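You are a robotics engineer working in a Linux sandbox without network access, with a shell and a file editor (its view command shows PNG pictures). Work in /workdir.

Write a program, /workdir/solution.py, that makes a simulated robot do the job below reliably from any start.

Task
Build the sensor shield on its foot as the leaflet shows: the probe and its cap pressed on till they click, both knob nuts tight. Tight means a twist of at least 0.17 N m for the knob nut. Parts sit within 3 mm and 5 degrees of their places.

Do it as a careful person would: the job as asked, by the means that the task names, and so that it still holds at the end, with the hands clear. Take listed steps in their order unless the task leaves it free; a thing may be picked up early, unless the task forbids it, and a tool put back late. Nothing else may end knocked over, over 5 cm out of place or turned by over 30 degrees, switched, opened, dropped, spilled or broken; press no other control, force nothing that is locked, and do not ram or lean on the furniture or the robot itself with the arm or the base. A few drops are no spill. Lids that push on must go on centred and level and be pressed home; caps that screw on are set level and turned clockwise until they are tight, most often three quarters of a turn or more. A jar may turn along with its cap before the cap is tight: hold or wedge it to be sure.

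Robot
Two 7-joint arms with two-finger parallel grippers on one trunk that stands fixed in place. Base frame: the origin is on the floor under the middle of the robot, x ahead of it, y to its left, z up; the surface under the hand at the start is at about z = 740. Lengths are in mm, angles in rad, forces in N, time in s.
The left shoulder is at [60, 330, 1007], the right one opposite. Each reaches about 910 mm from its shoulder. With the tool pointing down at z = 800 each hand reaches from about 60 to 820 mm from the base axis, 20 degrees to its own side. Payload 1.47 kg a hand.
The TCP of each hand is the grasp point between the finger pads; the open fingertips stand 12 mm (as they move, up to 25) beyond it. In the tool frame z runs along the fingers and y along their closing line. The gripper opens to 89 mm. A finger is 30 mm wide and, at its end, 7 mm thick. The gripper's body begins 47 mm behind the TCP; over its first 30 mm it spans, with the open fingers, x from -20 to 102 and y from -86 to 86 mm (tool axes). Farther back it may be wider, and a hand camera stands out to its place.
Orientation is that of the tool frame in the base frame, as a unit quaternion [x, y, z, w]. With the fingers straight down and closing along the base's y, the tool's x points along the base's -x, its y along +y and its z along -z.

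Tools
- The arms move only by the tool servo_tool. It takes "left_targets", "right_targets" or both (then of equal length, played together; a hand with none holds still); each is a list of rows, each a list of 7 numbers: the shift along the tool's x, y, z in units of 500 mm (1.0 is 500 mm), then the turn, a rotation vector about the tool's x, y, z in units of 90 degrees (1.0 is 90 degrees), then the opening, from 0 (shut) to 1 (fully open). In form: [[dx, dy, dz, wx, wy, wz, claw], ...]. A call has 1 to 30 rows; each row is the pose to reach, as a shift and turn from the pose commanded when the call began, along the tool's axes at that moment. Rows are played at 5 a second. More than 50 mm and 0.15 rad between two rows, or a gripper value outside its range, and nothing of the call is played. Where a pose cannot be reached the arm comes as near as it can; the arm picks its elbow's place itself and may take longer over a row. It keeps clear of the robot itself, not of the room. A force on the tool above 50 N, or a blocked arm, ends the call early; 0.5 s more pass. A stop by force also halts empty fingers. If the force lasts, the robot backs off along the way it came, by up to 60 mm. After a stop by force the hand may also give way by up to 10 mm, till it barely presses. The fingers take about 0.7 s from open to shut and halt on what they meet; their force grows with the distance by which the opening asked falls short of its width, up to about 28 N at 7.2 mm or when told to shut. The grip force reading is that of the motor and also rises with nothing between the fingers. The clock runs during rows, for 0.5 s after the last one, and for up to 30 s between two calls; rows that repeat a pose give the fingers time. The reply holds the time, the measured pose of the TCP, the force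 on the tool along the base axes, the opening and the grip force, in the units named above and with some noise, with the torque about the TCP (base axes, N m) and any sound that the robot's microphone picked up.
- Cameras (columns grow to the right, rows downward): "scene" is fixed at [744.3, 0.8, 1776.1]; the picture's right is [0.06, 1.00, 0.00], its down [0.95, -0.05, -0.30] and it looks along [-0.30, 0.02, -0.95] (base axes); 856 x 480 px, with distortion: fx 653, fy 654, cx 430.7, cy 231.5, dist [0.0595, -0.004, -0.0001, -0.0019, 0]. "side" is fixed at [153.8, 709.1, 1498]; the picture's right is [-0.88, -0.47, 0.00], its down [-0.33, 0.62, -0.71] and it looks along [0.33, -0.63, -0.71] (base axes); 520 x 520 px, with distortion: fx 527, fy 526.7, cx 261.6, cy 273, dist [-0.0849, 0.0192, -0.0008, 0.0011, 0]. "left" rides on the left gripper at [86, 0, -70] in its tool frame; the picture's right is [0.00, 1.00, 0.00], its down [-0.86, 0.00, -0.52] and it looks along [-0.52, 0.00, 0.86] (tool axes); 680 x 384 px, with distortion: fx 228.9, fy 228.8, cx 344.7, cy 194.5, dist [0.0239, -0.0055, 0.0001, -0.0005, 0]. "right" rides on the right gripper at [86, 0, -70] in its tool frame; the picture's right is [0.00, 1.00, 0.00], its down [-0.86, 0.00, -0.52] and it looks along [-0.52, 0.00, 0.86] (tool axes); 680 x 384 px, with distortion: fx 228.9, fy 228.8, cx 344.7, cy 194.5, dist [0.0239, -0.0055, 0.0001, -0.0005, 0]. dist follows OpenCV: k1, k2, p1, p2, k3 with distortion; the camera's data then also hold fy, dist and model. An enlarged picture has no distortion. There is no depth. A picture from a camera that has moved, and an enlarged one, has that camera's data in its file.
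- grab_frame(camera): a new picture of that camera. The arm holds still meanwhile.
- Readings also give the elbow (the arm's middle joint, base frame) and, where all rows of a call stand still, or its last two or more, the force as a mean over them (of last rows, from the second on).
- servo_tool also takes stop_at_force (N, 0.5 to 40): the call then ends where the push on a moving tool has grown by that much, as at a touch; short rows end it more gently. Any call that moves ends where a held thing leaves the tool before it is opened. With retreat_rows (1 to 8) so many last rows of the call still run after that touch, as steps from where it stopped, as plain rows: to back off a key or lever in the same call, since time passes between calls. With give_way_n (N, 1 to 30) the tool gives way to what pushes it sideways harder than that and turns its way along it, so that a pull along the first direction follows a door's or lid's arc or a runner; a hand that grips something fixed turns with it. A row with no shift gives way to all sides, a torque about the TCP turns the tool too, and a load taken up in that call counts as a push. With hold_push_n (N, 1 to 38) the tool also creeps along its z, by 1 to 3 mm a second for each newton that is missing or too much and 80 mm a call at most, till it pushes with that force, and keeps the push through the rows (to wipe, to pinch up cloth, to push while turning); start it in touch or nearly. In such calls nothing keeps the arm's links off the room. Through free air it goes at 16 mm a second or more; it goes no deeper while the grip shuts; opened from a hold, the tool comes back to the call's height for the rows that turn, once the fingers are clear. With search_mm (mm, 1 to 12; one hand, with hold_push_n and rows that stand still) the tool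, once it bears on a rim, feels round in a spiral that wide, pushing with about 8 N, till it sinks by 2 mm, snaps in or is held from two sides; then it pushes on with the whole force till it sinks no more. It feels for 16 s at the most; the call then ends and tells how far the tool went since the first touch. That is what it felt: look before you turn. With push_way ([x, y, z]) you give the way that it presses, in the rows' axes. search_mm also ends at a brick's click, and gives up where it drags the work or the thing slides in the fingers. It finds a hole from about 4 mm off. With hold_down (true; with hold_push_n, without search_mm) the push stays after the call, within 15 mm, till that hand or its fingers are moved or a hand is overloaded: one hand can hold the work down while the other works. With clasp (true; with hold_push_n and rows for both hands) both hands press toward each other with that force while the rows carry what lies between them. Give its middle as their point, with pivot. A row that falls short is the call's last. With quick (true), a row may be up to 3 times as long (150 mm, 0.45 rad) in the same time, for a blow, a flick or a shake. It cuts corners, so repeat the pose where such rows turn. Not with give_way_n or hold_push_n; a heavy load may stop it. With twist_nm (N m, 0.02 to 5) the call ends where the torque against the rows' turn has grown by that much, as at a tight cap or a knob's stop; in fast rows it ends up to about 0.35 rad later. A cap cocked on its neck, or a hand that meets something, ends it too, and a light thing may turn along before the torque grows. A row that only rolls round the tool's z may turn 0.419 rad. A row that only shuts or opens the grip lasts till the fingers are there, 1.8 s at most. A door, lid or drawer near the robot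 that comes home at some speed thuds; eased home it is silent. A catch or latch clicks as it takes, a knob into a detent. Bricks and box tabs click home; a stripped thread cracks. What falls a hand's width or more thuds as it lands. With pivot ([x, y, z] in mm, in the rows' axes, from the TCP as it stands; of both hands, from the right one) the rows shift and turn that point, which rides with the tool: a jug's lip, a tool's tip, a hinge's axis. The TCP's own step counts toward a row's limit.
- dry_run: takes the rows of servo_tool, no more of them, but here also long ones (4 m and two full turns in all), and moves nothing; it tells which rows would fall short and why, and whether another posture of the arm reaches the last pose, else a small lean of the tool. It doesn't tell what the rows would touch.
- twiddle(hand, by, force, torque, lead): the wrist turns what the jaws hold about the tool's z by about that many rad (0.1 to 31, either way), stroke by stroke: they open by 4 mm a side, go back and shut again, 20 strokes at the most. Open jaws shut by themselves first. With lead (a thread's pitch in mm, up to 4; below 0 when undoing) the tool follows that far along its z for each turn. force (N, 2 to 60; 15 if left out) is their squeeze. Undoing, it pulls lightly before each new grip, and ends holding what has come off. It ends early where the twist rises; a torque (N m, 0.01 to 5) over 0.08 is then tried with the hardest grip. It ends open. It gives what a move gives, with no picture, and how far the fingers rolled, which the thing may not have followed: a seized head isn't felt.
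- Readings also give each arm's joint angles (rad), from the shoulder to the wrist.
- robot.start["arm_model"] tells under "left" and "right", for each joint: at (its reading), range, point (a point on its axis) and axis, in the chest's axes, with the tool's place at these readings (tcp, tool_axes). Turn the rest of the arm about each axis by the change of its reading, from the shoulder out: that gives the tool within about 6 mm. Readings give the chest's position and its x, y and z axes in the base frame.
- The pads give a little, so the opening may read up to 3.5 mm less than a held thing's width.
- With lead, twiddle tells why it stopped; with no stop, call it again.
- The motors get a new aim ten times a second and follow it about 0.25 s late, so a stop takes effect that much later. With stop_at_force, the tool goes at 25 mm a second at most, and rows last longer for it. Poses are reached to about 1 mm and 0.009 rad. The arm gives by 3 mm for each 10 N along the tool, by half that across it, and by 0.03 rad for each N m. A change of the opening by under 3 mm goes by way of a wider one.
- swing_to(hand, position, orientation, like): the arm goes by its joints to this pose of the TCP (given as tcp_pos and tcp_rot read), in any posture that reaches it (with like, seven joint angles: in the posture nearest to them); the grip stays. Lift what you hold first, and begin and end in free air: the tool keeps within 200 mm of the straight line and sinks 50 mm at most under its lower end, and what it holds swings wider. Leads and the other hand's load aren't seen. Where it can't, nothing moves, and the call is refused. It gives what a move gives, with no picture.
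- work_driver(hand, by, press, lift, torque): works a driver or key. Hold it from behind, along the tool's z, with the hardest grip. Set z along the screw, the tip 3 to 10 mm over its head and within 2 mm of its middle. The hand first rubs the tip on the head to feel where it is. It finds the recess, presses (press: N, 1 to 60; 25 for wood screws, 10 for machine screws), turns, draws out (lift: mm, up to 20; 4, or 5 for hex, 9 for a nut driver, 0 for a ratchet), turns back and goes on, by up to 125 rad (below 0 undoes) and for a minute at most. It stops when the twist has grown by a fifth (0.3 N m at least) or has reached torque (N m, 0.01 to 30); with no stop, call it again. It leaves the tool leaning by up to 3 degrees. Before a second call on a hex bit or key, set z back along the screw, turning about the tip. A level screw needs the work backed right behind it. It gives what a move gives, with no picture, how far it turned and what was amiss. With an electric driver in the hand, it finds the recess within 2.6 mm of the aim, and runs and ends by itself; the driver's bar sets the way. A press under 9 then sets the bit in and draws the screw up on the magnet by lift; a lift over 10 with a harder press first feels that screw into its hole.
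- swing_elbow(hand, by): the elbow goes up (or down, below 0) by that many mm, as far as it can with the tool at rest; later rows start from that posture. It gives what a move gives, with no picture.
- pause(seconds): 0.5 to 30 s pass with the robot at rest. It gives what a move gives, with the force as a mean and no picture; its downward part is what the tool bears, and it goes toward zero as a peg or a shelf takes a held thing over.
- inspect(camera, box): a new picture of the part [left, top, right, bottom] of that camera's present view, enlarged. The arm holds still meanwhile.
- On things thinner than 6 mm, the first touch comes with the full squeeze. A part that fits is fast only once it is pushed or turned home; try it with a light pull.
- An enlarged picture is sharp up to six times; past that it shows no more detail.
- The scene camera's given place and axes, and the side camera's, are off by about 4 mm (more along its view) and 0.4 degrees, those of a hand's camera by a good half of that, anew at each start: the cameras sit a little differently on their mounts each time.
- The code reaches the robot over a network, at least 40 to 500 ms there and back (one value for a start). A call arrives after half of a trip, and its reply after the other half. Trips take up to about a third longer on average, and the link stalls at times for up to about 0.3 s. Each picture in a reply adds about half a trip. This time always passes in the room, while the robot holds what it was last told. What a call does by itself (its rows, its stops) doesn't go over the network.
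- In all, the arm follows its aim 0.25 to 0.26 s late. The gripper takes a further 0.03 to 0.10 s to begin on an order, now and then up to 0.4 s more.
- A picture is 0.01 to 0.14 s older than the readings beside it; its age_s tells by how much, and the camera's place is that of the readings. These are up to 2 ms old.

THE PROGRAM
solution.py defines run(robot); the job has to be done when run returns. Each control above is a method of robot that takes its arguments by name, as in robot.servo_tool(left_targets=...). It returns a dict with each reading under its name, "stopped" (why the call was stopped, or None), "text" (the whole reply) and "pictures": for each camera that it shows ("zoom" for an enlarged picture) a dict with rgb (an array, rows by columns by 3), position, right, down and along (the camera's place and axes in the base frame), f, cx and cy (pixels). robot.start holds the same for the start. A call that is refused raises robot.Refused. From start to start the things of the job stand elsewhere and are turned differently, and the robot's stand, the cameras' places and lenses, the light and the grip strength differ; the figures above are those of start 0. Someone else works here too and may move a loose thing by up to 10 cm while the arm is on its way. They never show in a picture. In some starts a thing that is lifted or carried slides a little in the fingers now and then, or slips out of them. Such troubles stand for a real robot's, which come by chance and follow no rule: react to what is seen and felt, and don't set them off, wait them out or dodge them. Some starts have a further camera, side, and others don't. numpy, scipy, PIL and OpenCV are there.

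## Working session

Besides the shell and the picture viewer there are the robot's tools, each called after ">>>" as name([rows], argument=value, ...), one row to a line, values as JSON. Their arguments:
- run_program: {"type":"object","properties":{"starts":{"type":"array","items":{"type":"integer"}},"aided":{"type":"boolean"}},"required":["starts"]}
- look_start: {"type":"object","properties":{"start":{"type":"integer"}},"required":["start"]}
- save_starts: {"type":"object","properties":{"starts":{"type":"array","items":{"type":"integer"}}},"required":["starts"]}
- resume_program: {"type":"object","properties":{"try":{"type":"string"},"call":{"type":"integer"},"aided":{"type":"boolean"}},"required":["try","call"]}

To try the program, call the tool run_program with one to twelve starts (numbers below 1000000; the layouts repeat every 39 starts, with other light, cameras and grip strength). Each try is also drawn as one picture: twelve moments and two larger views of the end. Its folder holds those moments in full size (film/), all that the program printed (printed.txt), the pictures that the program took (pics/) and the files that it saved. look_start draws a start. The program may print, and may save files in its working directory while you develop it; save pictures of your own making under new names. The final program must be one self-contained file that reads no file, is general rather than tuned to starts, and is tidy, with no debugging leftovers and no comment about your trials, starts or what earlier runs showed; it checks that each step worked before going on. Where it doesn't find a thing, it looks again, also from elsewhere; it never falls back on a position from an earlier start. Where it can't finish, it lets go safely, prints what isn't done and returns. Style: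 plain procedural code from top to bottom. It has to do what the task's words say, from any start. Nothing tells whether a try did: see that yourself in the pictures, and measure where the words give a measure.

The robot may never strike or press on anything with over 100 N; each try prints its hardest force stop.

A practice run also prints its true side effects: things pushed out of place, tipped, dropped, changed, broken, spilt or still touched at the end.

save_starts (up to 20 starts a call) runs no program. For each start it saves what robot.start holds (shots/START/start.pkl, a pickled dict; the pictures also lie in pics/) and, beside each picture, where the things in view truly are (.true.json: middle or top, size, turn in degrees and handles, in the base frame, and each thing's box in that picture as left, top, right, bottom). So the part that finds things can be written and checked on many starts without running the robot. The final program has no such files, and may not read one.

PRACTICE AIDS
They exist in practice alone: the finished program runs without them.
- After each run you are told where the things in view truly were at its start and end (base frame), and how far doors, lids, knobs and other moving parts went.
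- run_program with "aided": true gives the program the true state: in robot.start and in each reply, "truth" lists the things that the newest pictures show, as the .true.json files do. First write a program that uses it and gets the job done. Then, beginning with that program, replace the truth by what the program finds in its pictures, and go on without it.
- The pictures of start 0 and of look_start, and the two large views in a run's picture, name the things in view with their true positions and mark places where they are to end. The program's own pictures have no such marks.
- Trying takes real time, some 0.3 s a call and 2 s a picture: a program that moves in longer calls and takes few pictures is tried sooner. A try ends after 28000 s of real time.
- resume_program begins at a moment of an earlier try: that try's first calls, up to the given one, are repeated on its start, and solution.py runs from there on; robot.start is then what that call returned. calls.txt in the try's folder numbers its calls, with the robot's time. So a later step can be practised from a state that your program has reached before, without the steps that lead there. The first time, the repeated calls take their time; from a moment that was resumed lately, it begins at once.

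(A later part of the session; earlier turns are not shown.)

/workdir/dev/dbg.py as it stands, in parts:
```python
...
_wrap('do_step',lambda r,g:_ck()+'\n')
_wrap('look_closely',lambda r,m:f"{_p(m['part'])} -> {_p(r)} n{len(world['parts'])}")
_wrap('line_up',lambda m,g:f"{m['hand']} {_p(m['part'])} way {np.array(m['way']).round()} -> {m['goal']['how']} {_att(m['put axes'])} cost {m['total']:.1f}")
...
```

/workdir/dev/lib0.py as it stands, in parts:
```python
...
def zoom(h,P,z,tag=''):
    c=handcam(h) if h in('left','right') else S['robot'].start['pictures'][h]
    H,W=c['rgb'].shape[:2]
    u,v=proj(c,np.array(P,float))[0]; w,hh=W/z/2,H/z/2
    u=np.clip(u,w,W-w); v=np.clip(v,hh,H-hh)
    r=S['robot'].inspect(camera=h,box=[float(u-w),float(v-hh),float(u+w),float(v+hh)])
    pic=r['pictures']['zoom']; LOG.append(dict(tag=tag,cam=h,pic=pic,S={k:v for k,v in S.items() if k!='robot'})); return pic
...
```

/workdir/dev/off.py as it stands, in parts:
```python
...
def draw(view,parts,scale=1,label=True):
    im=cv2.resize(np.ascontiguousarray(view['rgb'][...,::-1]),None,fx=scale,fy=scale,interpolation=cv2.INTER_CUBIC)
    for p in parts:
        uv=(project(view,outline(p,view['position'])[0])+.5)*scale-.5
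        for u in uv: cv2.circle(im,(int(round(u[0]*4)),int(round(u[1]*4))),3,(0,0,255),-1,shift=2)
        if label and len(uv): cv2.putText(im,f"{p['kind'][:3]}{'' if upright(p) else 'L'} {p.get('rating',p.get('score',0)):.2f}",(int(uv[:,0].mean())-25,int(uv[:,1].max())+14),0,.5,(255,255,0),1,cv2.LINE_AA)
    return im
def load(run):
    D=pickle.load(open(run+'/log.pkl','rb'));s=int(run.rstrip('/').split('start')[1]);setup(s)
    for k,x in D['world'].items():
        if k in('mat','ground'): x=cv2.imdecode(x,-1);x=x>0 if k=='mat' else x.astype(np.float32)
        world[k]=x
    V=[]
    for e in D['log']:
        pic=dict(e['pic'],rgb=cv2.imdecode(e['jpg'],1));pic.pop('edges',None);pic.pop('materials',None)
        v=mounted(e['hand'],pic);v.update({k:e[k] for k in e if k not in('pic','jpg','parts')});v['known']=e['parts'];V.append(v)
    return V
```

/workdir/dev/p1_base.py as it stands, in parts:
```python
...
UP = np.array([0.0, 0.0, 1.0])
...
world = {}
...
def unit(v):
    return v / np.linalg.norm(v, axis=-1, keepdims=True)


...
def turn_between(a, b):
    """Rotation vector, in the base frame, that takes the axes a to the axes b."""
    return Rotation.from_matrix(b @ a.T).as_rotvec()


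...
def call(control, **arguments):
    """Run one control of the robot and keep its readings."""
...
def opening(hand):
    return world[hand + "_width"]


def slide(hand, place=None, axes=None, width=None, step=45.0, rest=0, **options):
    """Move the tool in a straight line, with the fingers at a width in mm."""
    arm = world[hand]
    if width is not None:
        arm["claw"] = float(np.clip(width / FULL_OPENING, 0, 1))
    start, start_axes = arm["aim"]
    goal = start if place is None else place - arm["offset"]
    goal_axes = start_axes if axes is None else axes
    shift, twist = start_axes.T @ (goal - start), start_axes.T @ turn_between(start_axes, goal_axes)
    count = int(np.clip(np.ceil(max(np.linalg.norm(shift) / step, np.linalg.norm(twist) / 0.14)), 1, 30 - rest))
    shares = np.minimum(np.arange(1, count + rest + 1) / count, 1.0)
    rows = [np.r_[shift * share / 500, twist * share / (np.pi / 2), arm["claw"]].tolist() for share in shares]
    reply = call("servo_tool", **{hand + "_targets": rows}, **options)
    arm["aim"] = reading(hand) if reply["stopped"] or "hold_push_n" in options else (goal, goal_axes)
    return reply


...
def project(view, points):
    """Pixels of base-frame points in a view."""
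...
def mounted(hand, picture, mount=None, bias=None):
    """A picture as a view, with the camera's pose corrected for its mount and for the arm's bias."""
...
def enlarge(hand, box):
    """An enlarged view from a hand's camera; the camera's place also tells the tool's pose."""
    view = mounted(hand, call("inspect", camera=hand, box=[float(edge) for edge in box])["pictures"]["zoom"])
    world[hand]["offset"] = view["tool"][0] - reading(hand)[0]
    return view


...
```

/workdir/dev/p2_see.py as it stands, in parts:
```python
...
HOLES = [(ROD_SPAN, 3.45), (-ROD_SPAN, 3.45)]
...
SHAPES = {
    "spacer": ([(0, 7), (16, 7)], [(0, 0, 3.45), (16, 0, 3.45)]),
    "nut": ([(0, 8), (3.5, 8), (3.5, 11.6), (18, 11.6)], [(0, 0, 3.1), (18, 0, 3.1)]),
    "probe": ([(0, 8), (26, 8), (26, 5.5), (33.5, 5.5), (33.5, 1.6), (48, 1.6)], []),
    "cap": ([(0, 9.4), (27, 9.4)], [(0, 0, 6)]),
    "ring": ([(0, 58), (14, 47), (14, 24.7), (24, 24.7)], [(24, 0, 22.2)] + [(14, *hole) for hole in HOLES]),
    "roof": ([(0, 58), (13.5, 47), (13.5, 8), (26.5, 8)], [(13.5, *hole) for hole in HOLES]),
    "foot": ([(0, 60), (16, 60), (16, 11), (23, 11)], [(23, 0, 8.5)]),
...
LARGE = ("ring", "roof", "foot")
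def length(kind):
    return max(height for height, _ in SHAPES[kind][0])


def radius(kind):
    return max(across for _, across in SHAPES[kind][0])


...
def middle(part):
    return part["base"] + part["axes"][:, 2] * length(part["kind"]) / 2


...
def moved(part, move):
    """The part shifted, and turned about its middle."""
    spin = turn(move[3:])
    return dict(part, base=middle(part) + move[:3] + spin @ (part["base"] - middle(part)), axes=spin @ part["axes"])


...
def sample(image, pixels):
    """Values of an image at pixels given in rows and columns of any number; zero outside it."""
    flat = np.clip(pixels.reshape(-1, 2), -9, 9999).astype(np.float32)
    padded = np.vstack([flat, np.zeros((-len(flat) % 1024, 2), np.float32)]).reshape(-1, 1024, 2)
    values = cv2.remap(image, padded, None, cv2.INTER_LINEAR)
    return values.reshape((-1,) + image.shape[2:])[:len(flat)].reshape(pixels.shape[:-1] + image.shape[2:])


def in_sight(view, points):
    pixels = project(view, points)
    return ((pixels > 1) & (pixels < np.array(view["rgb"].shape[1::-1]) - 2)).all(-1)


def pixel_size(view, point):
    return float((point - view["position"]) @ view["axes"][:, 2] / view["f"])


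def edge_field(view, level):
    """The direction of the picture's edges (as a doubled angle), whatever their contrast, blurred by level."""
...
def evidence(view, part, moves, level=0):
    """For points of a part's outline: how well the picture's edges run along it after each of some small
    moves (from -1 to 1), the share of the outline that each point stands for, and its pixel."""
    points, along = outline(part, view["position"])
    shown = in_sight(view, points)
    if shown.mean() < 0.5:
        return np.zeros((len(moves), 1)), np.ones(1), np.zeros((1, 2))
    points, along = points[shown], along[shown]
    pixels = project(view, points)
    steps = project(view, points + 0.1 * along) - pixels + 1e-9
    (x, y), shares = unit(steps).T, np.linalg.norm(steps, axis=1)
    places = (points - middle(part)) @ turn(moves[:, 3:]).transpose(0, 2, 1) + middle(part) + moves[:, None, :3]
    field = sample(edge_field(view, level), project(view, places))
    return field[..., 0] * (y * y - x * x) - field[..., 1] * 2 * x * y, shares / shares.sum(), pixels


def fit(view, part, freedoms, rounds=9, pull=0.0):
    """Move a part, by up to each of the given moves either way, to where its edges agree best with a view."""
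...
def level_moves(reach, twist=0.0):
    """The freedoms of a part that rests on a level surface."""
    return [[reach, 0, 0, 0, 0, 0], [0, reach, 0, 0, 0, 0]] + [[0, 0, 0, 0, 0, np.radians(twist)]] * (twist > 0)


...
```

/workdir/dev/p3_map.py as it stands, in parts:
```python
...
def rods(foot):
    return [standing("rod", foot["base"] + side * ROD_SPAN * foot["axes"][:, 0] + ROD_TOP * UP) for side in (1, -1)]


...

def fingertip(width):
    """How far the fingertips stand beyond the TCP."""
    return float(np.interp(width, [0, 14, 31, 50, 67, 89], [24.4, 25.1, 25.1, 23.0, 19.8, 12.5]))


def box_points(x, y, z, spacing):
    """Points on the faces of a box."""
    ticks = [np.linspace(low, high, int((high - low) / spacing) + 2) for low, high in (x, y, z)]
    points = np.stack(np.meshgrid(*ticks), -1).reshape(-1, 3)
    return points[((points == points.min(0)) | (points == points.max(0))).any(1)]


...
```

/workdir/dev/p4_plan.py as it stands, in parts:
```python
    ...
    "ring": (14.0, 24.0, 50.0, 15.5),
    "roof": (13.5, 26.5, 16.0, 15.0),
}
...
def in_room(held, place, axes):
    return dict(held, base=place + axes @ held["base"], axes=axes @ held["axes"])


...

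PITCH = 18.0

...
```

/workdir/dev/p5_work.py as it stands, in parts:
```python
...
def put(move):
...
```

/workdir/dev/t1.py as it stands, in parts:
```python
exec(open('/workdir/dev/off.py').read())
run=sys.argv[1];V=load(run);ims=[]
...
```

View /workdir/m.png

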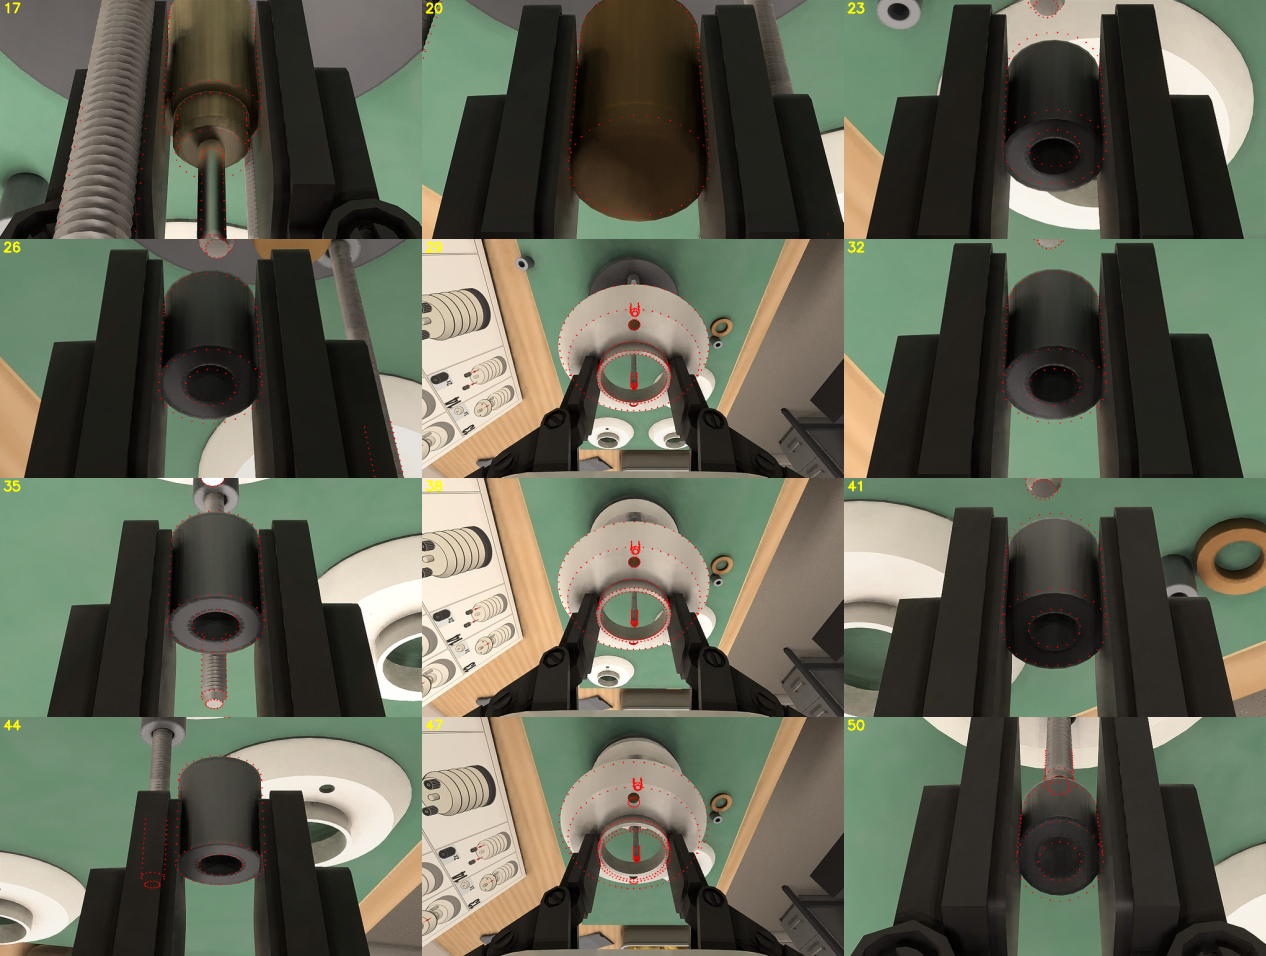

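```bash
cd /workdir; cat > dev/t2.py <<'EOF'
exec(open('/workdir/dev/off.py').read())
ims=[]
for a in sys.argv[1:]:
    run,sel=a.split(':');V=load('runs/'+run)
    for i in map(int,sel.split(',')):
        v=V[i];ps=rods(v['built'][0])
        if v['held']: ps.append(in_room(v['held'],*v['tool']))
        im=draw(v,ps,1,False);cv2.putText(im,f"{i} {v['tag']}",(5,20),0,.7,(0,255,255),2);ims.append(cv2.resize(im,(422,238),interpolation=cv2.INTER_AREA))
ims+=[ims[0]*0]*(-len(ims)%3)
cv2.imwrite('m.png',np.vstack([np.hstack(ims[i:i+3]) for i in range(0,len(ims),3)]))
EOF
python dev/t2.py 014_start37:66,68,69,70,71,72 014_start21:77,78,79,80,81,27; grep take_stock runs/014_start21/o.txt | tr '|' '\n' | grep -E "spacer|take" | cut -c1-60; grep -A3 "^10[3-7] " runs/014_start21/calls.txt | head -8
```

```text
take_stock t89 c39 v17 19: cap [ 608.9 -162.1  764.5] 0.57 
 spacer [280.3 -34.2 748. ] 0.62 
 spacer [ 444.6 -447.4  748. ] 0.58 
 spacer [ 362.1 -196.1  759. ] 0.51 
 spacer [ 309.3 -440.3  748. ] 0.49 
 spacer [ 420.1 -215.9  759. ] 0.46 
 spacer [ 359.3 -425.5  759. ] 0.46 
 spacer [394.4 -43.9 759. ] 0.46 
 spacer [332.  22. 759.] 0.44 
 spacer [397.6 -97.2 759. ] 0.45 
 spacer [610.5 -15.9 759. ] 0.32
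take_stock t278 c123 v33 17: nut [ 308.5 -199.5  760. ] 0.53
 spacer [280.3 -34.1 748. ] 0.61 
 spacer [ 408.7 -401.7  759. ] 0.56 
 spacer [ 444.2 -447.4  748. ] 0.57 
 spacer [ 362.1 -196.   759. ] 0.50 
 spacer [ 309.4 -440.4  748. ] 0.48 
 spacer [ 420.3 -215.8  759. ] 0.46 
 spacer [332.  22. 759.] 0.45 
 spacer [394.4 -44.1 759. ] 0.45 
 spacer [610.4 -15.8 759. ] 0.32 
 spacer [346.8   2.6 759. ] 0.18
103 247.5 s servo_tool
104 248.4 s servo_tool
105 249.9 s servo_tool
106 251.2 s servo_tool
107 252.9 s servo_tool
108 253.9 s servo_tool
109 255.5 s servo_tool
110 256.4 s servo_tool
```

View /workdir/m.png

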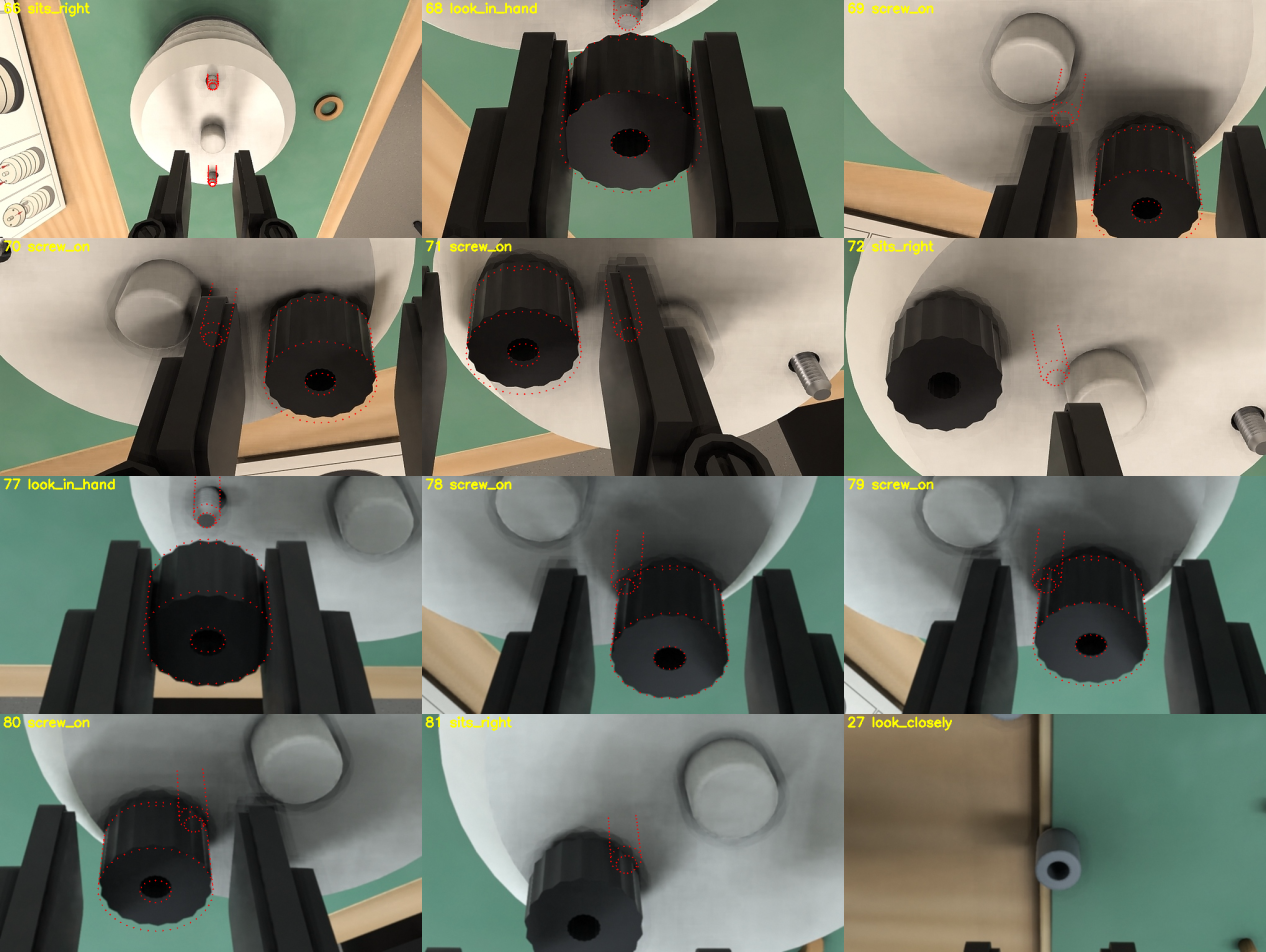

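```bash
cd /workdir; python - <<'EOF'
p='/workdir/dev/p2_see.py';s=open(p).read()
s=s.replace('''def pixel_size(view, point):''','''def past_fingers(view, points):
    """Which points the fingers do not hide or touch."""
    place, axes = view["tool"]
    eye, rays = (view["position"] - place) @ axes, (points - view["position"]) @ axes + 1e-9
    gap, tip = view["picture"]["opening"] / 2 - 0.4, fingertip(view["picture"]["opening"])
    clear = np.ones(len(points), bool)
    for side in (1, -1):
        for box in (((-16, gap, tip - 45), (16, gap + 14, tip + 0.5)), ((-14, gap, -90), (14, gap + 50, tip - 42))):
            crossings = (np.array(box) * [1, side, 1] - eye)[:, None] / rays
            clear &= crossings.min(0).max(1) > np.minimum(crossings.max(0).min(1), 1.0)
    return clear


def pixel_size(view, point):''')
s=s.replace('''    shown = in_sight(view, points)
    if shown.mean() < 0.5:''','''    shown = in_sight(view, points) & past_fingers(view, points)
    if shown.mean() < 0.4:''')
s=s.replace('''"roof": ([(0, 58), (13.5, 47), (13.5, 8), (26.5, 8)], [(13.5, *hole) for hole in HOLES]),''','''"roof": ([(0, 58), (14, 47), (14, 8), (26, 8)], [(14, *hole) for hole in HOLES]),''')
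open(p,'w').write(s)
p='/workdir/dev/p3_map.py';s=open(p).read()
i=s.index('def fingertip');j=s.index('def box_points')
ft=s[i:j];s=s[:i]+s[j:];open(p,'w').write(s)
p='/workdir/dev/p1_base.py';s=open(p).read()
s=s.replace('def slide(',ft+'def slide(')
s=s.replace('''    view = mounted(hand, call("inspect", camera=hand, box=[float(edge) for edge in box])["pictures"]["zoom"])
''','''    picture = call("inspect", camera=hand, box=[float(edge) for edge in box])["pictures"]["zoom"]
    view = mounted(hand, dict(picture, opening=opening(hand)))
''')
open(p,'w').write(s)
p='/workdir/dev/p4_plan.py';s=open(p).read()
s=s.replace('PITCH = 18.0','PITCH = 18.4').replace('"roof": (13.5, 26.5, 16.0, 15.0)','"roof": (14.0, 26.0, 16.0, 15.5)')
open(p,'w').write(s)
p='/workdir/dev/off.py';s=open(p).read()
s=s.replace("pic.pop('edges',None)","pic.setdefault('opening',e['width']);pic.pop('edges',None)")
s=s.replace("        world[k]=x\n","        world[k]=x\n")
open(p,'w').write(s)
EOF
cat > dev/t3.py <<'EOF'
exec(open('/workdir/dev/off.py').read())
def inhand(v,p,depth):
    side=v['tool'][1][:,1];ray=unit(middle(p)-v['position']);ac=np.cross(side,ray);Z=np.zeros(3)
    p=fit(v,p,[np.r_[4*ac,Z],np.r_[1*side,Z],np.r_[Z,np.radians(12)*side]])
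    if depth:
        for k in range(2): p=fit(v,p,[np.r_[.4*ac,Z],np.r_[.3*side,Z],np.r_[2*ray,Z],np.r_[Z,np.radians(1.5)*side]])
    if p['kind'] in LARGE: p=fit(v,p,[np.r_[Z,np.radians(5)*p['axes'][:,2]]])
    return p
ims=[]
for run in sys.argv[1:]:
  V=load('runs/'+run);print(run)
  for i,v in enumerate(V):
    if v['tag']!='look_in_hand' or (run.endswith('t0') and i>62): continue
    p0=in_room(v['held'],*v['tool']);A=v['tool'][1];s=f"{i:2d} {v['hand'][0]} {p0['kind'][:4]:4s} t{np.degrees(np.arctan2(A[2,0],-A[2,2])):3.0f}"
    for depth in (0,1):
        p=inhand(v,p0,depth);s+=f" | mid {((middle(p)-middle(p0))@A).round(1)} rot {(np.degrees(turn_between(p0['axes'],p['axes']))@A)[1:].round(1)} {p['score']:.2f}"
    print(s)
    ims.append(cv2.resize(draw(v,[p],1,False),(422,238),interpolation=cv2.INTER_AREA))
ims=ims[:15];ims+=[ims[0]*0]*(-len(ims)%3)
cv2.imwrite('m.png',np.vstack([np.hstack(ims[i:i+3]) for i in range(0,len(ims),3)]))
EOF
python dev/t3.py 014_start37 014_start21 014_start0
```

```text
014_start37
17 l prob t -0 | mid [-0.  -0.5 -0. ] rot [3.8 0. ] 0.32 | mid [-4.6  0.1  4.5] rot [2.2 0. ] 0.23
20 l cap  t  0 | mid [-0.5  0.2 -0.4] rot [ 6.5 -0. ] 0.44 | mid [-0.5  0.1 -0.4] rot [ 6.4 -0. ] 0.43
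23 l spac t -0 | mid [-0.8 -0.  -0.8] rot [ 0.3 -0. ] 0.65 | mid [-1.8 -0.   0.4] rot [ 1. -0.] 0.57
26 l spac t  0 | mid [ 0.4 -0.   0.4] rot [ 0.1 -0. ] 0.52 | mid [-1.2 -0.   1.9] rot [ 1.9 -0. ] 0.52
29 l ring t -0 | mid [-0.4 -0.2 -0.4] rot [-0.6 -0. ] 0.54 | mid [ 0.2 -0.2 -1.2] rot [-0.3 -0. ] 0.60
32 l spac t  0 | mid [ 0.3 -0.   0.3] rot [-0.1  0. ] 0.60 | mid [-1.1  0.   1.7] rot [ 1. -0.] 0.52
35 l spac t-10 | mid [-0.2 -0.  -0.2] rot [-0.1 -0. ] 0.64 | mid [-1.1  0.1  0.9] rot [1.9 0. ] 0.44
38 l ring t  0 | mid [-0.1 -0.2 -0.1] rot [-1.   0.8] 0.48 | mid [ 0.6 -0.1 -1.1] rot [-0.5  0.3] 0.60
41 l spac t  0 | mid [-0.3  0.  -0.3] rot [ 0.7 -0. ] 0.56 | mid [-1.5 -0.   0.9] rot [ 0.6 -0. ] 0.58
44 l spac t-20 | mid [-0.1 -0.1 -0.1] rot [-0.  0.] 0.59 | mid [-1.2 -0.   1.3] rot [ 0.3 -0. ] 0.64
47 l ring t -0 | mid [ 2.6 -0.2  2.3] rot [0.7 0. ] 0.44 | mid [ 1.  -0.2  4. ] rot [-0.6 -0. ] 0.58
50 l spac t 20 | mid [ 0.6 -0.1  0.6] rot [ 0.4 -0. ] 0.44 | mid [-1.6 -0.1  2.6] rot [ 0.2 -0. ] 0.41
53 r spac t-10 | mid [ 1.2 -0.1  1. ] rot [-1.3  0. ] 0.47 | mid [-1.2 -0.1  4.2] rot [ 1.2 -0. ] 0.53
56 l ring t  0 | mid [-0.5 -0.3 -0.4] rot [-0.7 -0.1] 0.49 | mid [ 0.1 -0.2 -1.2] rot [-0.4 -0.1] 0.56
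59 l spac t-10 | mid [-0.4 -0.1 -0.3] rot [-0.1 -0. ] 0.71 | mid [-0.7 -0.  -0. ] rot [1.5 0. ] 0.58
62 l spac t 20 | mid [0.2 0.  0.2] rot [ 1.8 -0. ] 0.38 | mid [-3.2 -0.1  2.9] rot [ 1.9 -0. ] 0.31
65 l roof t -0 | mid [-0.7 -0.3 -0.6] rot [-0.4 -1.1] 0.47 | mid [-0.4 -0.2 -1.4] rot [ 0.3 -1. ] 0.55
68 l nut  t -0 | mid [0.2 0.  0.2] rot [ 1.9 -0. ] 0.32 | mid [-0.6 -0.1  1. ] rot [ 1.7 -0. ] 0.33
74 r nut  t 11 | mid [ 1.5 -0.2  1.5] rot [13.9 -0. ] 0.32 | mid [-1.6 -0.1  4.2] rot [11.7 -0. ] 0.32
76 l nut  t  0 | mid [ 0.6 -0.5  0.5] rot [ 8.2 -0. ] 0.26 | mid [ 0.4 -0.4  0.7] rot [ 8.3 -0. ] 0.26
014_start21
19 r prob t  0 | mid [ 0.  -0.2 -0. ] rot [-2.7 -0. ] 0.34 | mid [-3.1 -0.1  3.4] rot [ 0. -0.] 0.28
22 r cap  t -0 | mid [-0.4 -0.2 -0.4] rot [ 5.6 -0. ] 0.40 | mid [ 0.3 -0.1 -1.2] rot [ 4.4 -0. ] 0.43
25 r spac t  0 | mid [0.1 0.1 0.1] rot [-0.  0.] 0.67 | mid [-0.9  0.   1.1] rot [ 0.6 -0. ] 0.67
35 l spac t  0 | mid [-0.4 -0.1 -0.4] rot [0.2 0. ] 0.63 | mid [-1.2 -0.1  0.5] rot [1.2 0. ] 0.49
38 l ring t  0 | mid [-0.3 -0.2 -0.3] rot [-0.4  0.1] 0.61 | mid [-0.2 -0.2 -0.4] rot [-0.4  0.1] 0.61
41 l spac t  0 | mid [0.3 0.  0.3] rot [ 1.3 -0. ] 0.52 | mid [-1.7 -0.   2.2] rot [ 0.9 -0. ] 0.55
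44 l spac t  0 | mid [-0.3 -0.  -0.3] rot [0.3 0. ] 0.63 | mid [-0.8 -0.1  0.4] rot [1.3 0. ] 0.49
47 l ring t  0 | mid [-0.2 -0.2 -0.2] rot [1.8 0.1] 0.47 | mid [ 0.1 -0.1 -2.2] rot [-0.3 -0. ] 0.60
50 l spac t  0 | mid [-0.3 -0.  -0.3] rot [0.4 0. ] 0.67 | mid [-0.8 -0.1  0.3] rot [0.7 0. ] 0.67
53 l spac t  0 | mid [ 0.3 -0.1  0.3] rot [0.2 0. ] 0.58 | mid [-0.5 -0.1  1.2] rot [0.6 0. ] 0.56
56 l ring t  0 | mid [-0.6 -0.2 -0.5] rot [-0.7  0.2] 0.56 | mid [-0.1 -0.1 -1.1] rot [-0.4  0.3] 0.60
59 r spac t  0 | mid [-0.2  0.  -0.2] rot [ 0.3 -0. ] 0.60 | mid [-0.8  0.   0.4] rot [ 0.3 -0. ] 0.63
62 r spac t 10 | mid [-0.1  0.  -0.1] rot [ 0.4 -0. ] 0.50 | mid [-3.4 -0.2  3.1] rot [ 3.2 -0. ] 0.44
65 r ring t  0 | mid [ 0.6 -0.2  0.5] rot [-0.7 -0. ] 0.57 | mid [ 0.7 -0.1  0.3] rot [-0.6 -0.1] 0.58
68 r spac t-10 | mid [1.1 0.  0.9] rot [ 0.1 -0. ] 0.59 | mid [-0.1  0.   2.2] rot [ 1.5 -0. ] 0.70
71 r spac t 10 | mid [-0.1 -0.  -0.1] rot [-0.2  0. ] 0.47 | mid [-2.  -0.1  1.6] rot [ 2.6 -0. ] 0.44
74 r roof t  0 | mid [ 0.1 -0.4  0.1] rot [-0.8 -0.8] 0.35 | mid [ 0.9 -0.  -1.3] rot [ 0.5 -1. ] 0.41
77 r nut  t  0 | mid [-0.3  0.1 -0.3] rot [1.4 0. ] 0.41 | mid [-0.   0.1 -0.5] rot [1.5 0. ] 0.41
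83 r nut  t -0 | mid [-0.2 -0.  -0.2] rot [1.5 0. ] 0.38 | mid [-0.7 -0.   0.4] rot [1.7 0. ] 0.40
014_start0
19 r prob t  0 | mid [-0.6 -0.1 -0.6] rot [-6.  0.] 0.27 | mid [-4.3 -0.2  3.6] rot [-2.2  0. ] 0.36
22 r cap  t  0 | mid [ 0.4 -0.   0.3] rot [-4.4  0. ] 0.47 | mid [ 3.2  0.1 -3.9] rot [-5.6  0. ] 0.50
25 r spac t  0 | mid [-0. -0. -0.] rot [ 0.2 -0. ] 0.55 | mid [-1.6 -0.   1.4] rot [-0.1  0. ] 0.58
28 r spac t  0 | mid [-0.2 -0.  -0.2] rot [ 0.5 -0. ] 0.60 | mid [-1.1 -0.   0.5] rot [ 0.1 -0. ] 0.65
31 r ring t -0 | mid [ 0.1 -0.1  0.1] rot [-0.6 -0.2] 0.53 | mid [ 0.6 -0.1 -0.6] rot [-0.3 -0.3] 0.58
34 r spac t -0 | mid [-0. -0. -0.] rot [ 0.9 -0. ] 0.54 | mid [-1.2 -0.   1.1] rot [ 0.4 -0. ] 0.68
37 r spac t -0 | mid [-0.1 -0.1 -0.1] rot [0.3 0. ] 0.70 | mid [-0.3 -0.1  0.2] rot [0.6 0. ] 0.67
40 l ring t -0 | mid [-0.1 -0.1 -0.1] rot [-1.   0.2] 0.49 | mid [ 0.8 -0.1 -1.2] rot [-0.4  0.2] 0.59
43 l spac t -0 | mid [-0.2  0.  -0.2] rot [0.1 0. ] 0.67 | mid [-0.1  0.  -0.2] rot [1. 0.] 0.56
46 l spac t -0 | mid [-0.3  0.  -0.2] rot [0.2 0. ] 0.56 | mid [-1.8  0.   1.3] rot [2.1 0. ] 0.53
49 l ring t -0 | mid [-0.3 -0.2 -0.2] rot [-1.1 -0.1] 0.49 | mid [ 0.5 -0.1 -1.1] rot [-0.5 -0.2] 0.57
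52 l spac t -0 | mid [ 0. -0.  0.] rot [0.3 0. ] 0.66 | mid [-0.2 -0.   0.3] rot [0.6 0. ] 0.61
55 l spac t 10 | mid [0.4 0.  0.4] rot [0.5 0. ] 0.68 | mid [-1.8 -0.   2.5] rot [3. 0.] 0.55
58 l ring t -0 | mid [-0.4 -0.1 -0.4] rot [-1.1 -0. ] 0.48 | mid [ 0.4 -0.1 -1.5] rot [-0.5 -0. ] 0.57
61 l spac t -0 | mid [-0.1  0.  -0.1] rot [-0.4 -0. ] 0.57 | mid [-1.6  0.   1.3] rot [2.1 0. ] 0.57
```

```bash
cd /workdir; cat > dev/t4.py <<'EOF'
exec(open('/workdir/dev/off.py').read())
ims=[]
for a in sys.argv[1:]:
    run,sel=a.split(':');V=load('runs/'+run)
    for i in map(int,sel.split(',')):
        v=V[i]
        if v['held']: p=in_room(v['held'],*v['tool'])
        else:
            c=v['position']+v['axes']@np.array([(340-v['cx'])/v['f'],(192-v['cy'])/v['f'],1])*170;p=min(V[i+1]['known']+v['known'],key=lambda p:np.linalg.norm(middle(p)-c))
        g=dict(v,rgb=(255*(v['rgb']/255.)**.55).astype(np.uint8));k=1 if v['held'] else 2
        im=draw(g,[p],k,False);c=int(np.clip(project(v,middle(p))[0]*k,158,680*k-158));r=int(np.clip(project(v,middle(p))[1]*k,190,383*k-190));im=im[r-190:r+190,c-158:c+158].copy();cv2.putText(im,f"{i}",(5,20),0,.7,(0,255,255),2);ims.append(im)
ims+=[ims[0]*0]*(-len(ims)%4)
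cv2.imwrite('m.png',np.vstack([np.hstack(ims[i:i+4]) for i in range(0,len(ims),4)]))
EOF
python dev/t4.py 014_start37:74,76,73,75,19 014_start21:19,22,18 014_start0:19,22,18,21
```

```text
(no output)
```

View /workdir/m.png

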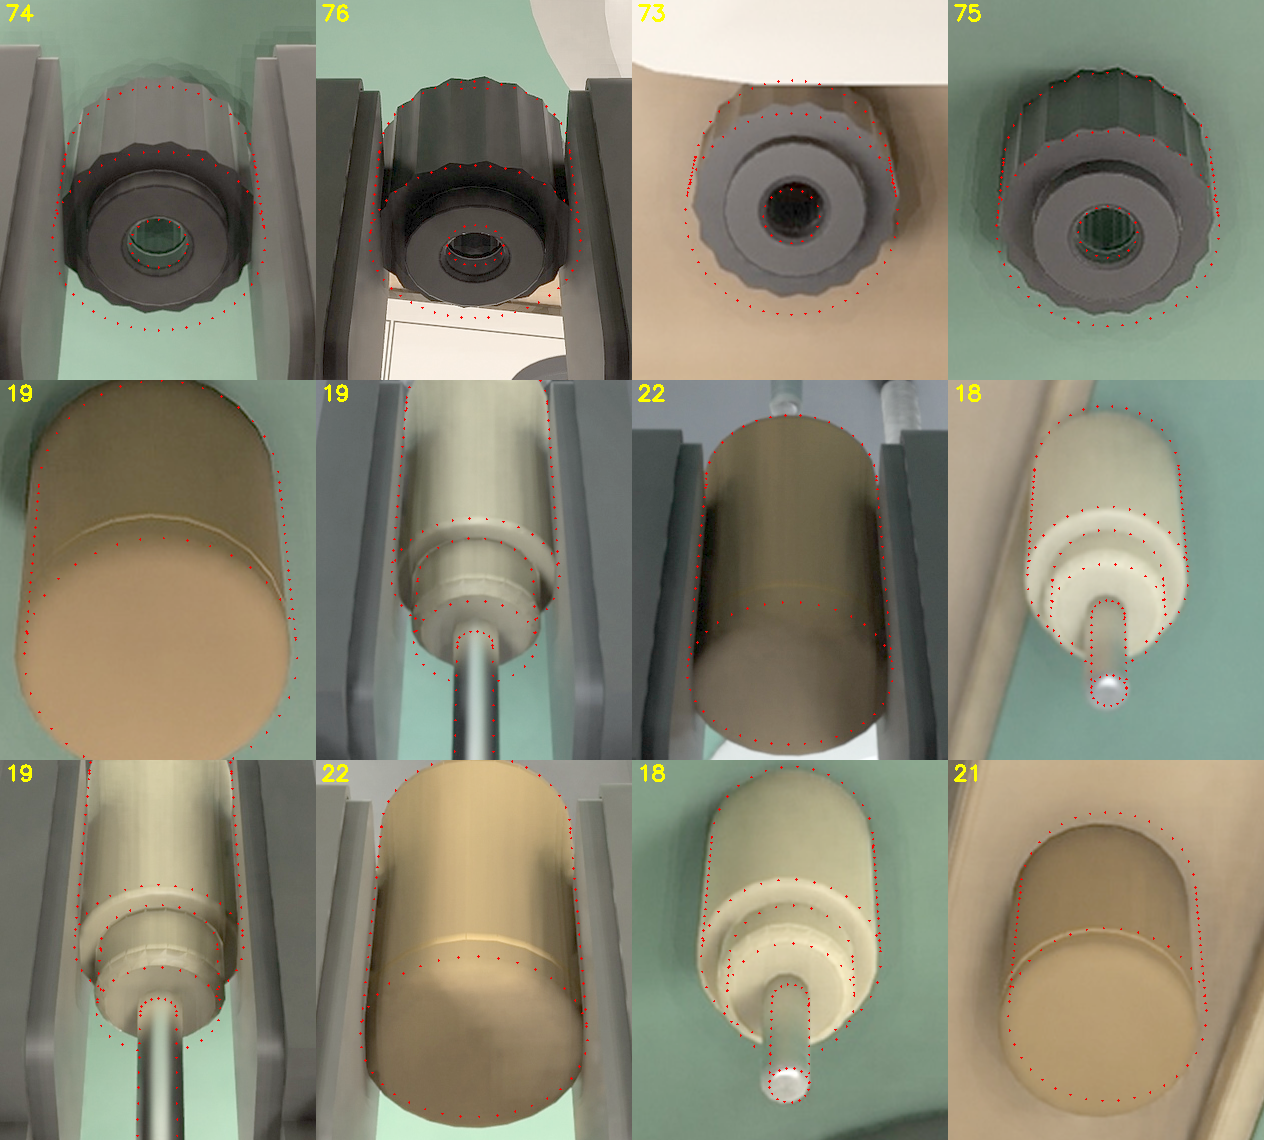

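```bash
cd /workdir; cat > dev/t5.py <<'EOF'
exec(open('/workdir/dev/off.py').read())
data={}
for run in ('014_start37','014_start21','014_start0','014_start18'):
    V=load('runs/'+run)
    for i,v in enumerate(V):
        if v['tag']=='look_closely' and not(run.endswith('t0') and i>62):
            c=v['position']+v['axes']@np.array([(340-v['cx'])/v['f'],(192-v['cy'])/v['f'],1])*180
            p=min(v['known'],key=lambda p:np.linalg.norm(middle(p)-c))
            if p['kind']=='nut' and run.endswith('37') and i>70: p=moved(p,np.r_[0,0,0,np.pi,0,0])
            data.setdefault(p['kind'],[]).append((v,p))
        if v['tag']=='look_in_hand' and v['held']['kind'] in('probe','cap'): data[v['held']['kind']].append((v,in_room(v['held'],*v['tool'])))
SHAPES['probe']=([(0,8),(25.7,8),(26,5.7),(32,5.7),(32,1.6),(48,1.6)],[]);SHAPES['cap']=([(0,9.4),(25,9.4)],[])
for kind,L in data.items():
    R=radius(kind);hs=np.arange(-1,length(kind)+5,.25);rs=np.arange(1,R+2,.1 if R<20 else .2);S=np.zeros((len(hs),len(rs)))
    for v,p in L[:8]:
        p=fit(v,p,level_moves(2));a=np.linspace(0,2*np.pi,48,endpoint=False);C=np.c_[np.cos(a),np.sin(a),0*a];T=np.c_[-np.sin(a),np.cos(a),0*a]
        P=p['base']+(hs[:,None,None,None]*UP+rs[None,:,None,None]*C)@p['axes'].T
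        px=project(v,P);d=unit(project(v,P+.1*T@p['axes'].T)-px);f=sample(edge_field(v,1),px)
        S+=(f[...,0]*(d[...,1]**2-d[...,0]**2)-f[...,1]*2*d[...,0]*d[...,1]).mean(-1)/len(L[:8])
    pk=np.argwhere((S==ndimage.maximum_filter(S,5))&(S>.13));pk=sorted(pk,key=lambda k:-S[tuple(k)])[:11]
    print(kind,len(L),' '.join(f"({hs[a]:.2f},{rs[b]:.1f}):{S[a,b]:.2f}" for a,b in pk))
V=load('runs/014_start37');cv2.imwrite('m.png',V[66]['rgb'][...,::-1])
EOF
python dev/t5.py; ls runs/*/ | head -0; ls *.png | head -20; ls runs/00*/pics | head -30
```

```text
probe 13 (25.75,8.0):0.26 (47.75,1.8):0.25 (30.25,5.8):0.22 (27.75,7.6):0.20 (32.00,5.7):0.20 (25.75,5.9):0.17 (23.00,2.5):0.16 (24.75,5.4):0.16 (31.75,4.8):0.16 (31.25,1.7):0.15 (0.25,7.9):0.14
cap 6 (25.00,9.4):0.33 (28.25,9.1):0.28 (28.00,9.5):0.26 (26.00,8.9):0.25 (0.25,9.5):0.22 (23.75,8.9):0.22 (23.25,8.5):0.21 (28.25,7.8):0.16 (20.75,6.1):0.15 (21.75,7.0):0.14 (26.50,11.3):0.14
spacer 30 (16.00,7.0):0.66 (16.00,3.5):0.61 (0.00,7.0):0.28 (2.25,7.1):0.24 (12.75,5.4):0.21 (19.25,5.2):0.20 (18.75,5.5):0.20 (-0.50,5.9):0.20 (13.50,1.4):0.18 (10.00,7.1):0.16 (11.25,7.2):0.16
ring 12 (1.00,58.2):0.66 (24.75,22.4):0.62 (13.50,21.8):0.49 (15.25,47.0):0.48 (21.25,24.2):0.46 (9.50,23.6):0.46 (4.75,26.2):0.46 (24.75,25.2):0.45 (18.00,26.2):0.40 (14.75,28.0):0.40 (17.00,20.0):0.39
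roof 2 (1.25,58.2):0.69 (14.75,47.2):0.51 (25.00,7.4):0.45 (22.00,8.6):0.28 (16.75,11.4):0.27 (8.25,59.0):0.24 (23.25,43.0):0.23 (10.75,14.4):0.21 (8.75,8.6):0.20 (13.50,59.6):0.19 (15.50,15.0):0.19
nut 5 (17.75,11.3):0.39 (17.75,3.1):0.37 (3.75,11.4):0.31 (1.00,3.3):0.27 (2.00,11.9):0.22 (1.00,10.3):0.20 (-0.50,9.7):0.20 (1.00,7.6):0.19 (7.25,13.1):0.18 (13.75,13.5):0.18 (0.00,11.0):0.17
m.png
runs/003_start10/pics:
000_left.json
000_left.png
000_right.json
000_right.png
000_scene.json
000_scene.png
000_side.json
000_side.png
001_zoom.json
001_zoom.png
002_zoom.json
002_zoom.png
003_zoom.json
003_zoom.png
004_zoom.json
004_zoom.png
005_zoom.json
005_zoom.png
006_zoom.json
006_zoom.png
007_zoom.json
007_zoom.png
008_zoom.json
008_zoom.png
010_left.json
010_left.png

runs/004_start0/pics:
000_left.json
```

```bash
cd /workdir; ls -d runs/00[1-5]*; for d in runs/001* runs/002*; do ls $d/pics | grep -c zoom.png; done; python - <<'EOF'
import cv2,glob,numpy as np
F=sorted(glob.glob('runs/001*/pics/*zoom.png'))[:12]
ims=[cv2.resize(cv2.imread(f),(320,180)) for f in F]
for im,f in zip(ims,F): cv2.putText(im,f[-12:-9],(5,20),0,.7,(0,0,255),2)
ims+=[ims[0]*0]*(-len(ims)%4)
cv2.imwrite('m.png',np.vstack([np.hstack(ims[i:i+4]) for i in range(0,len(ims),4)]))
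EOF
```

```text
runs/003_start10
runs/004_start0
runs/005_start11
0
0ls: cannot access 'runs/001*/pics': No such file or directory
ls: cannot access 'runs/002*/pics': No such file or directory
Traceback (most recent call last):
  File "<stdin>", line 5, in <module>
IndexError: list index out of range
```

View /workdir/m.png

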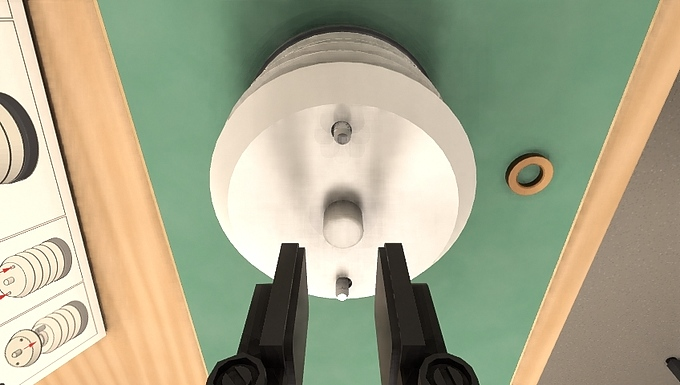

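```bash
cd /workdir; python - <<'EOF'
import cv2,glob,numpy as np
F=sorted(glob.glob('runs/003*/pics/*zoom.png'))[:16]
ims=[cv2.resize(cv2.imread(f),(320,180)) for f in F]
for im,f in zip(ims,F): cv2.putText(im,f[-12:-9],(5,20),0,.7,(0,0,255),2)
ims+=[ims[0]*0]*(-len(ims)%4)
cv2.imwrite('m.png',np.vstack([np.hstack(ims[i:i+4]) for i in range(0,len(ims),4)]))
EOF
```

```text
(no output)
```

View /workdir/m.png

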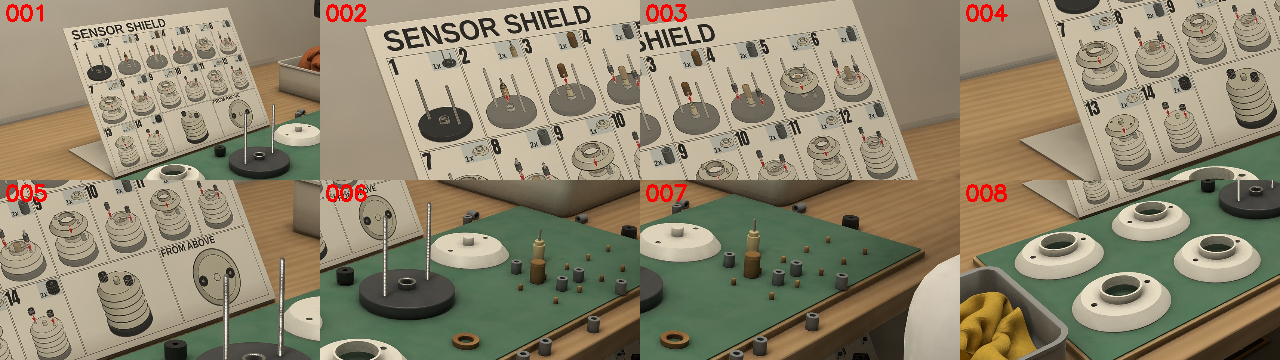

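```bash
cd /workdir; python - <<'EOF'
import cv2,glob,numpy as np
a=cv2.imread('runs/003_start10/pics/004_zoom.png');b=cv2.imread('runs/003_start10/pics/005_zoom.png');print(a.shape)
h,w=a.shape[:2]
cv2.imwrite('m.png',np.hstack([cv2.resize(a[int(h*.25):int(h*.85),int(w*.55):w],(700,525),interpolation=cv2.INTER_CUBIC),cv2.resize(b[int(h*.3):int(h*.9),int(w*.28):int(w*.55)],(420,525),interpolation=cv2.INTER_CUBIC)]))
EOF
```

```text
(479, 856, 3)
```

View /workdir/m.png

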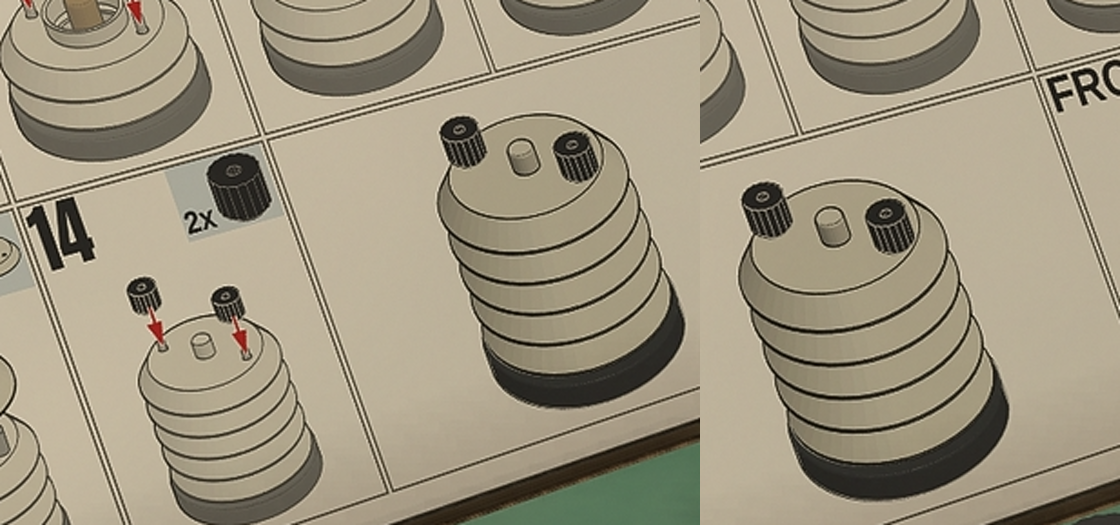

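```bash
cd /workdir
cut -c1-220 runs/014_start18/o.txt | head -20; grep take_stock runs/014_start18/o.txt | tr '|' '\n' | grep probe; python dev/t2.py 014_start18:16,17,18,19,20,21
```

```text
calibrate t59 c26 v11 left 6 mount [ 1.19 -0.15  3.05  1.19 -1.18  0.23] foot [630.88  20.08 750.97] 90.05
calibrate t83 c39 v17 right 6 mount [ 0.3   0.55 -2.35 -1.26 -0.04 -3.58] foot [629.84  21.9  750.01] 90.06
take_stock t83 c39 v17 19: cap [439.5 146.5 753.5] 0.48 | nut [ 462. -174.  760.] 0.52 | nutL176 [ 791.6 -236.3  751.6] 0.42 | probeL180 [ 427.3 -133.9  748. ] 0.30 | ring [686.  184.8 763. ] 0.47 | ring [686.1 335.  763
get_bearings t83 c39 v17 checkpoint 0 built 1 real 165
look_closely t122 c44 v18 probeL180 [ 427.3 -133.9  748. ] 0.30 -> None n18
look_closely t146 c52 v20 probeL-178 [ 427.4 -132.9  748. ] 0.17 -> None n18
take_stock t180 c70 v27 19: cap [439.5 146.7 753.5] 0.49 | nut [ 461.7 -173.8  760. ] 0.50 | nutL175 [ 791.  -236.1  751.6] 0.41 | probeL180 [ 427.2 -133.6  748. ] 0.29 | ring [686.  335.3 763. ] 0.48 | ring [686. 185. 7
look_closely t216 c74 v28 probeL180 [ 427.2 -133.6  748. ] 0.29 -> None n18
look_closely t240 c82 v30 probeL180 [ 427.7 -133.3  748. ] 0.19 -> None n18
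look_closely t267 c90 v32 probeL180 [ 427.6 -133.2  748. ] 0.18 -> None n18
take_stock t301 c108 v39 19: cap [439.7 146.7 753.5] 0.47 | nut [ 461.9 -173.6  760. ] 0.53 | nutL175 [ 791.6 -236.4  751.6] 0.42 | probeL180 [ 427.2 -133.6  748. ] 0.29 | ring [685.9 335.  763. ] 0.49 | ring [685.8 184.
look_closely t340 c112 v40 probeL180 [ 427.2 -133.6  748. ] 0.29 -> None n18
look_closely t367 c120 v42 probeL180 [ 427.7 -133.5  748. ] 0.17 -> None n18
 TROUBLE in line_up [376.0, 124] no probe is found that a hand can take
 TROUBLE in do_step [376.0, 124] no probe is found that a hand can take
real 550 sim [388.6, 127]
 probeL180 [ 427.3 -133.9  748. ] 0.30 
 probeL180 [ 427.2 -133.6  748. ] 0.29 
 probeL180 [ 427.2 -133.6  748. ] 0.29 
```

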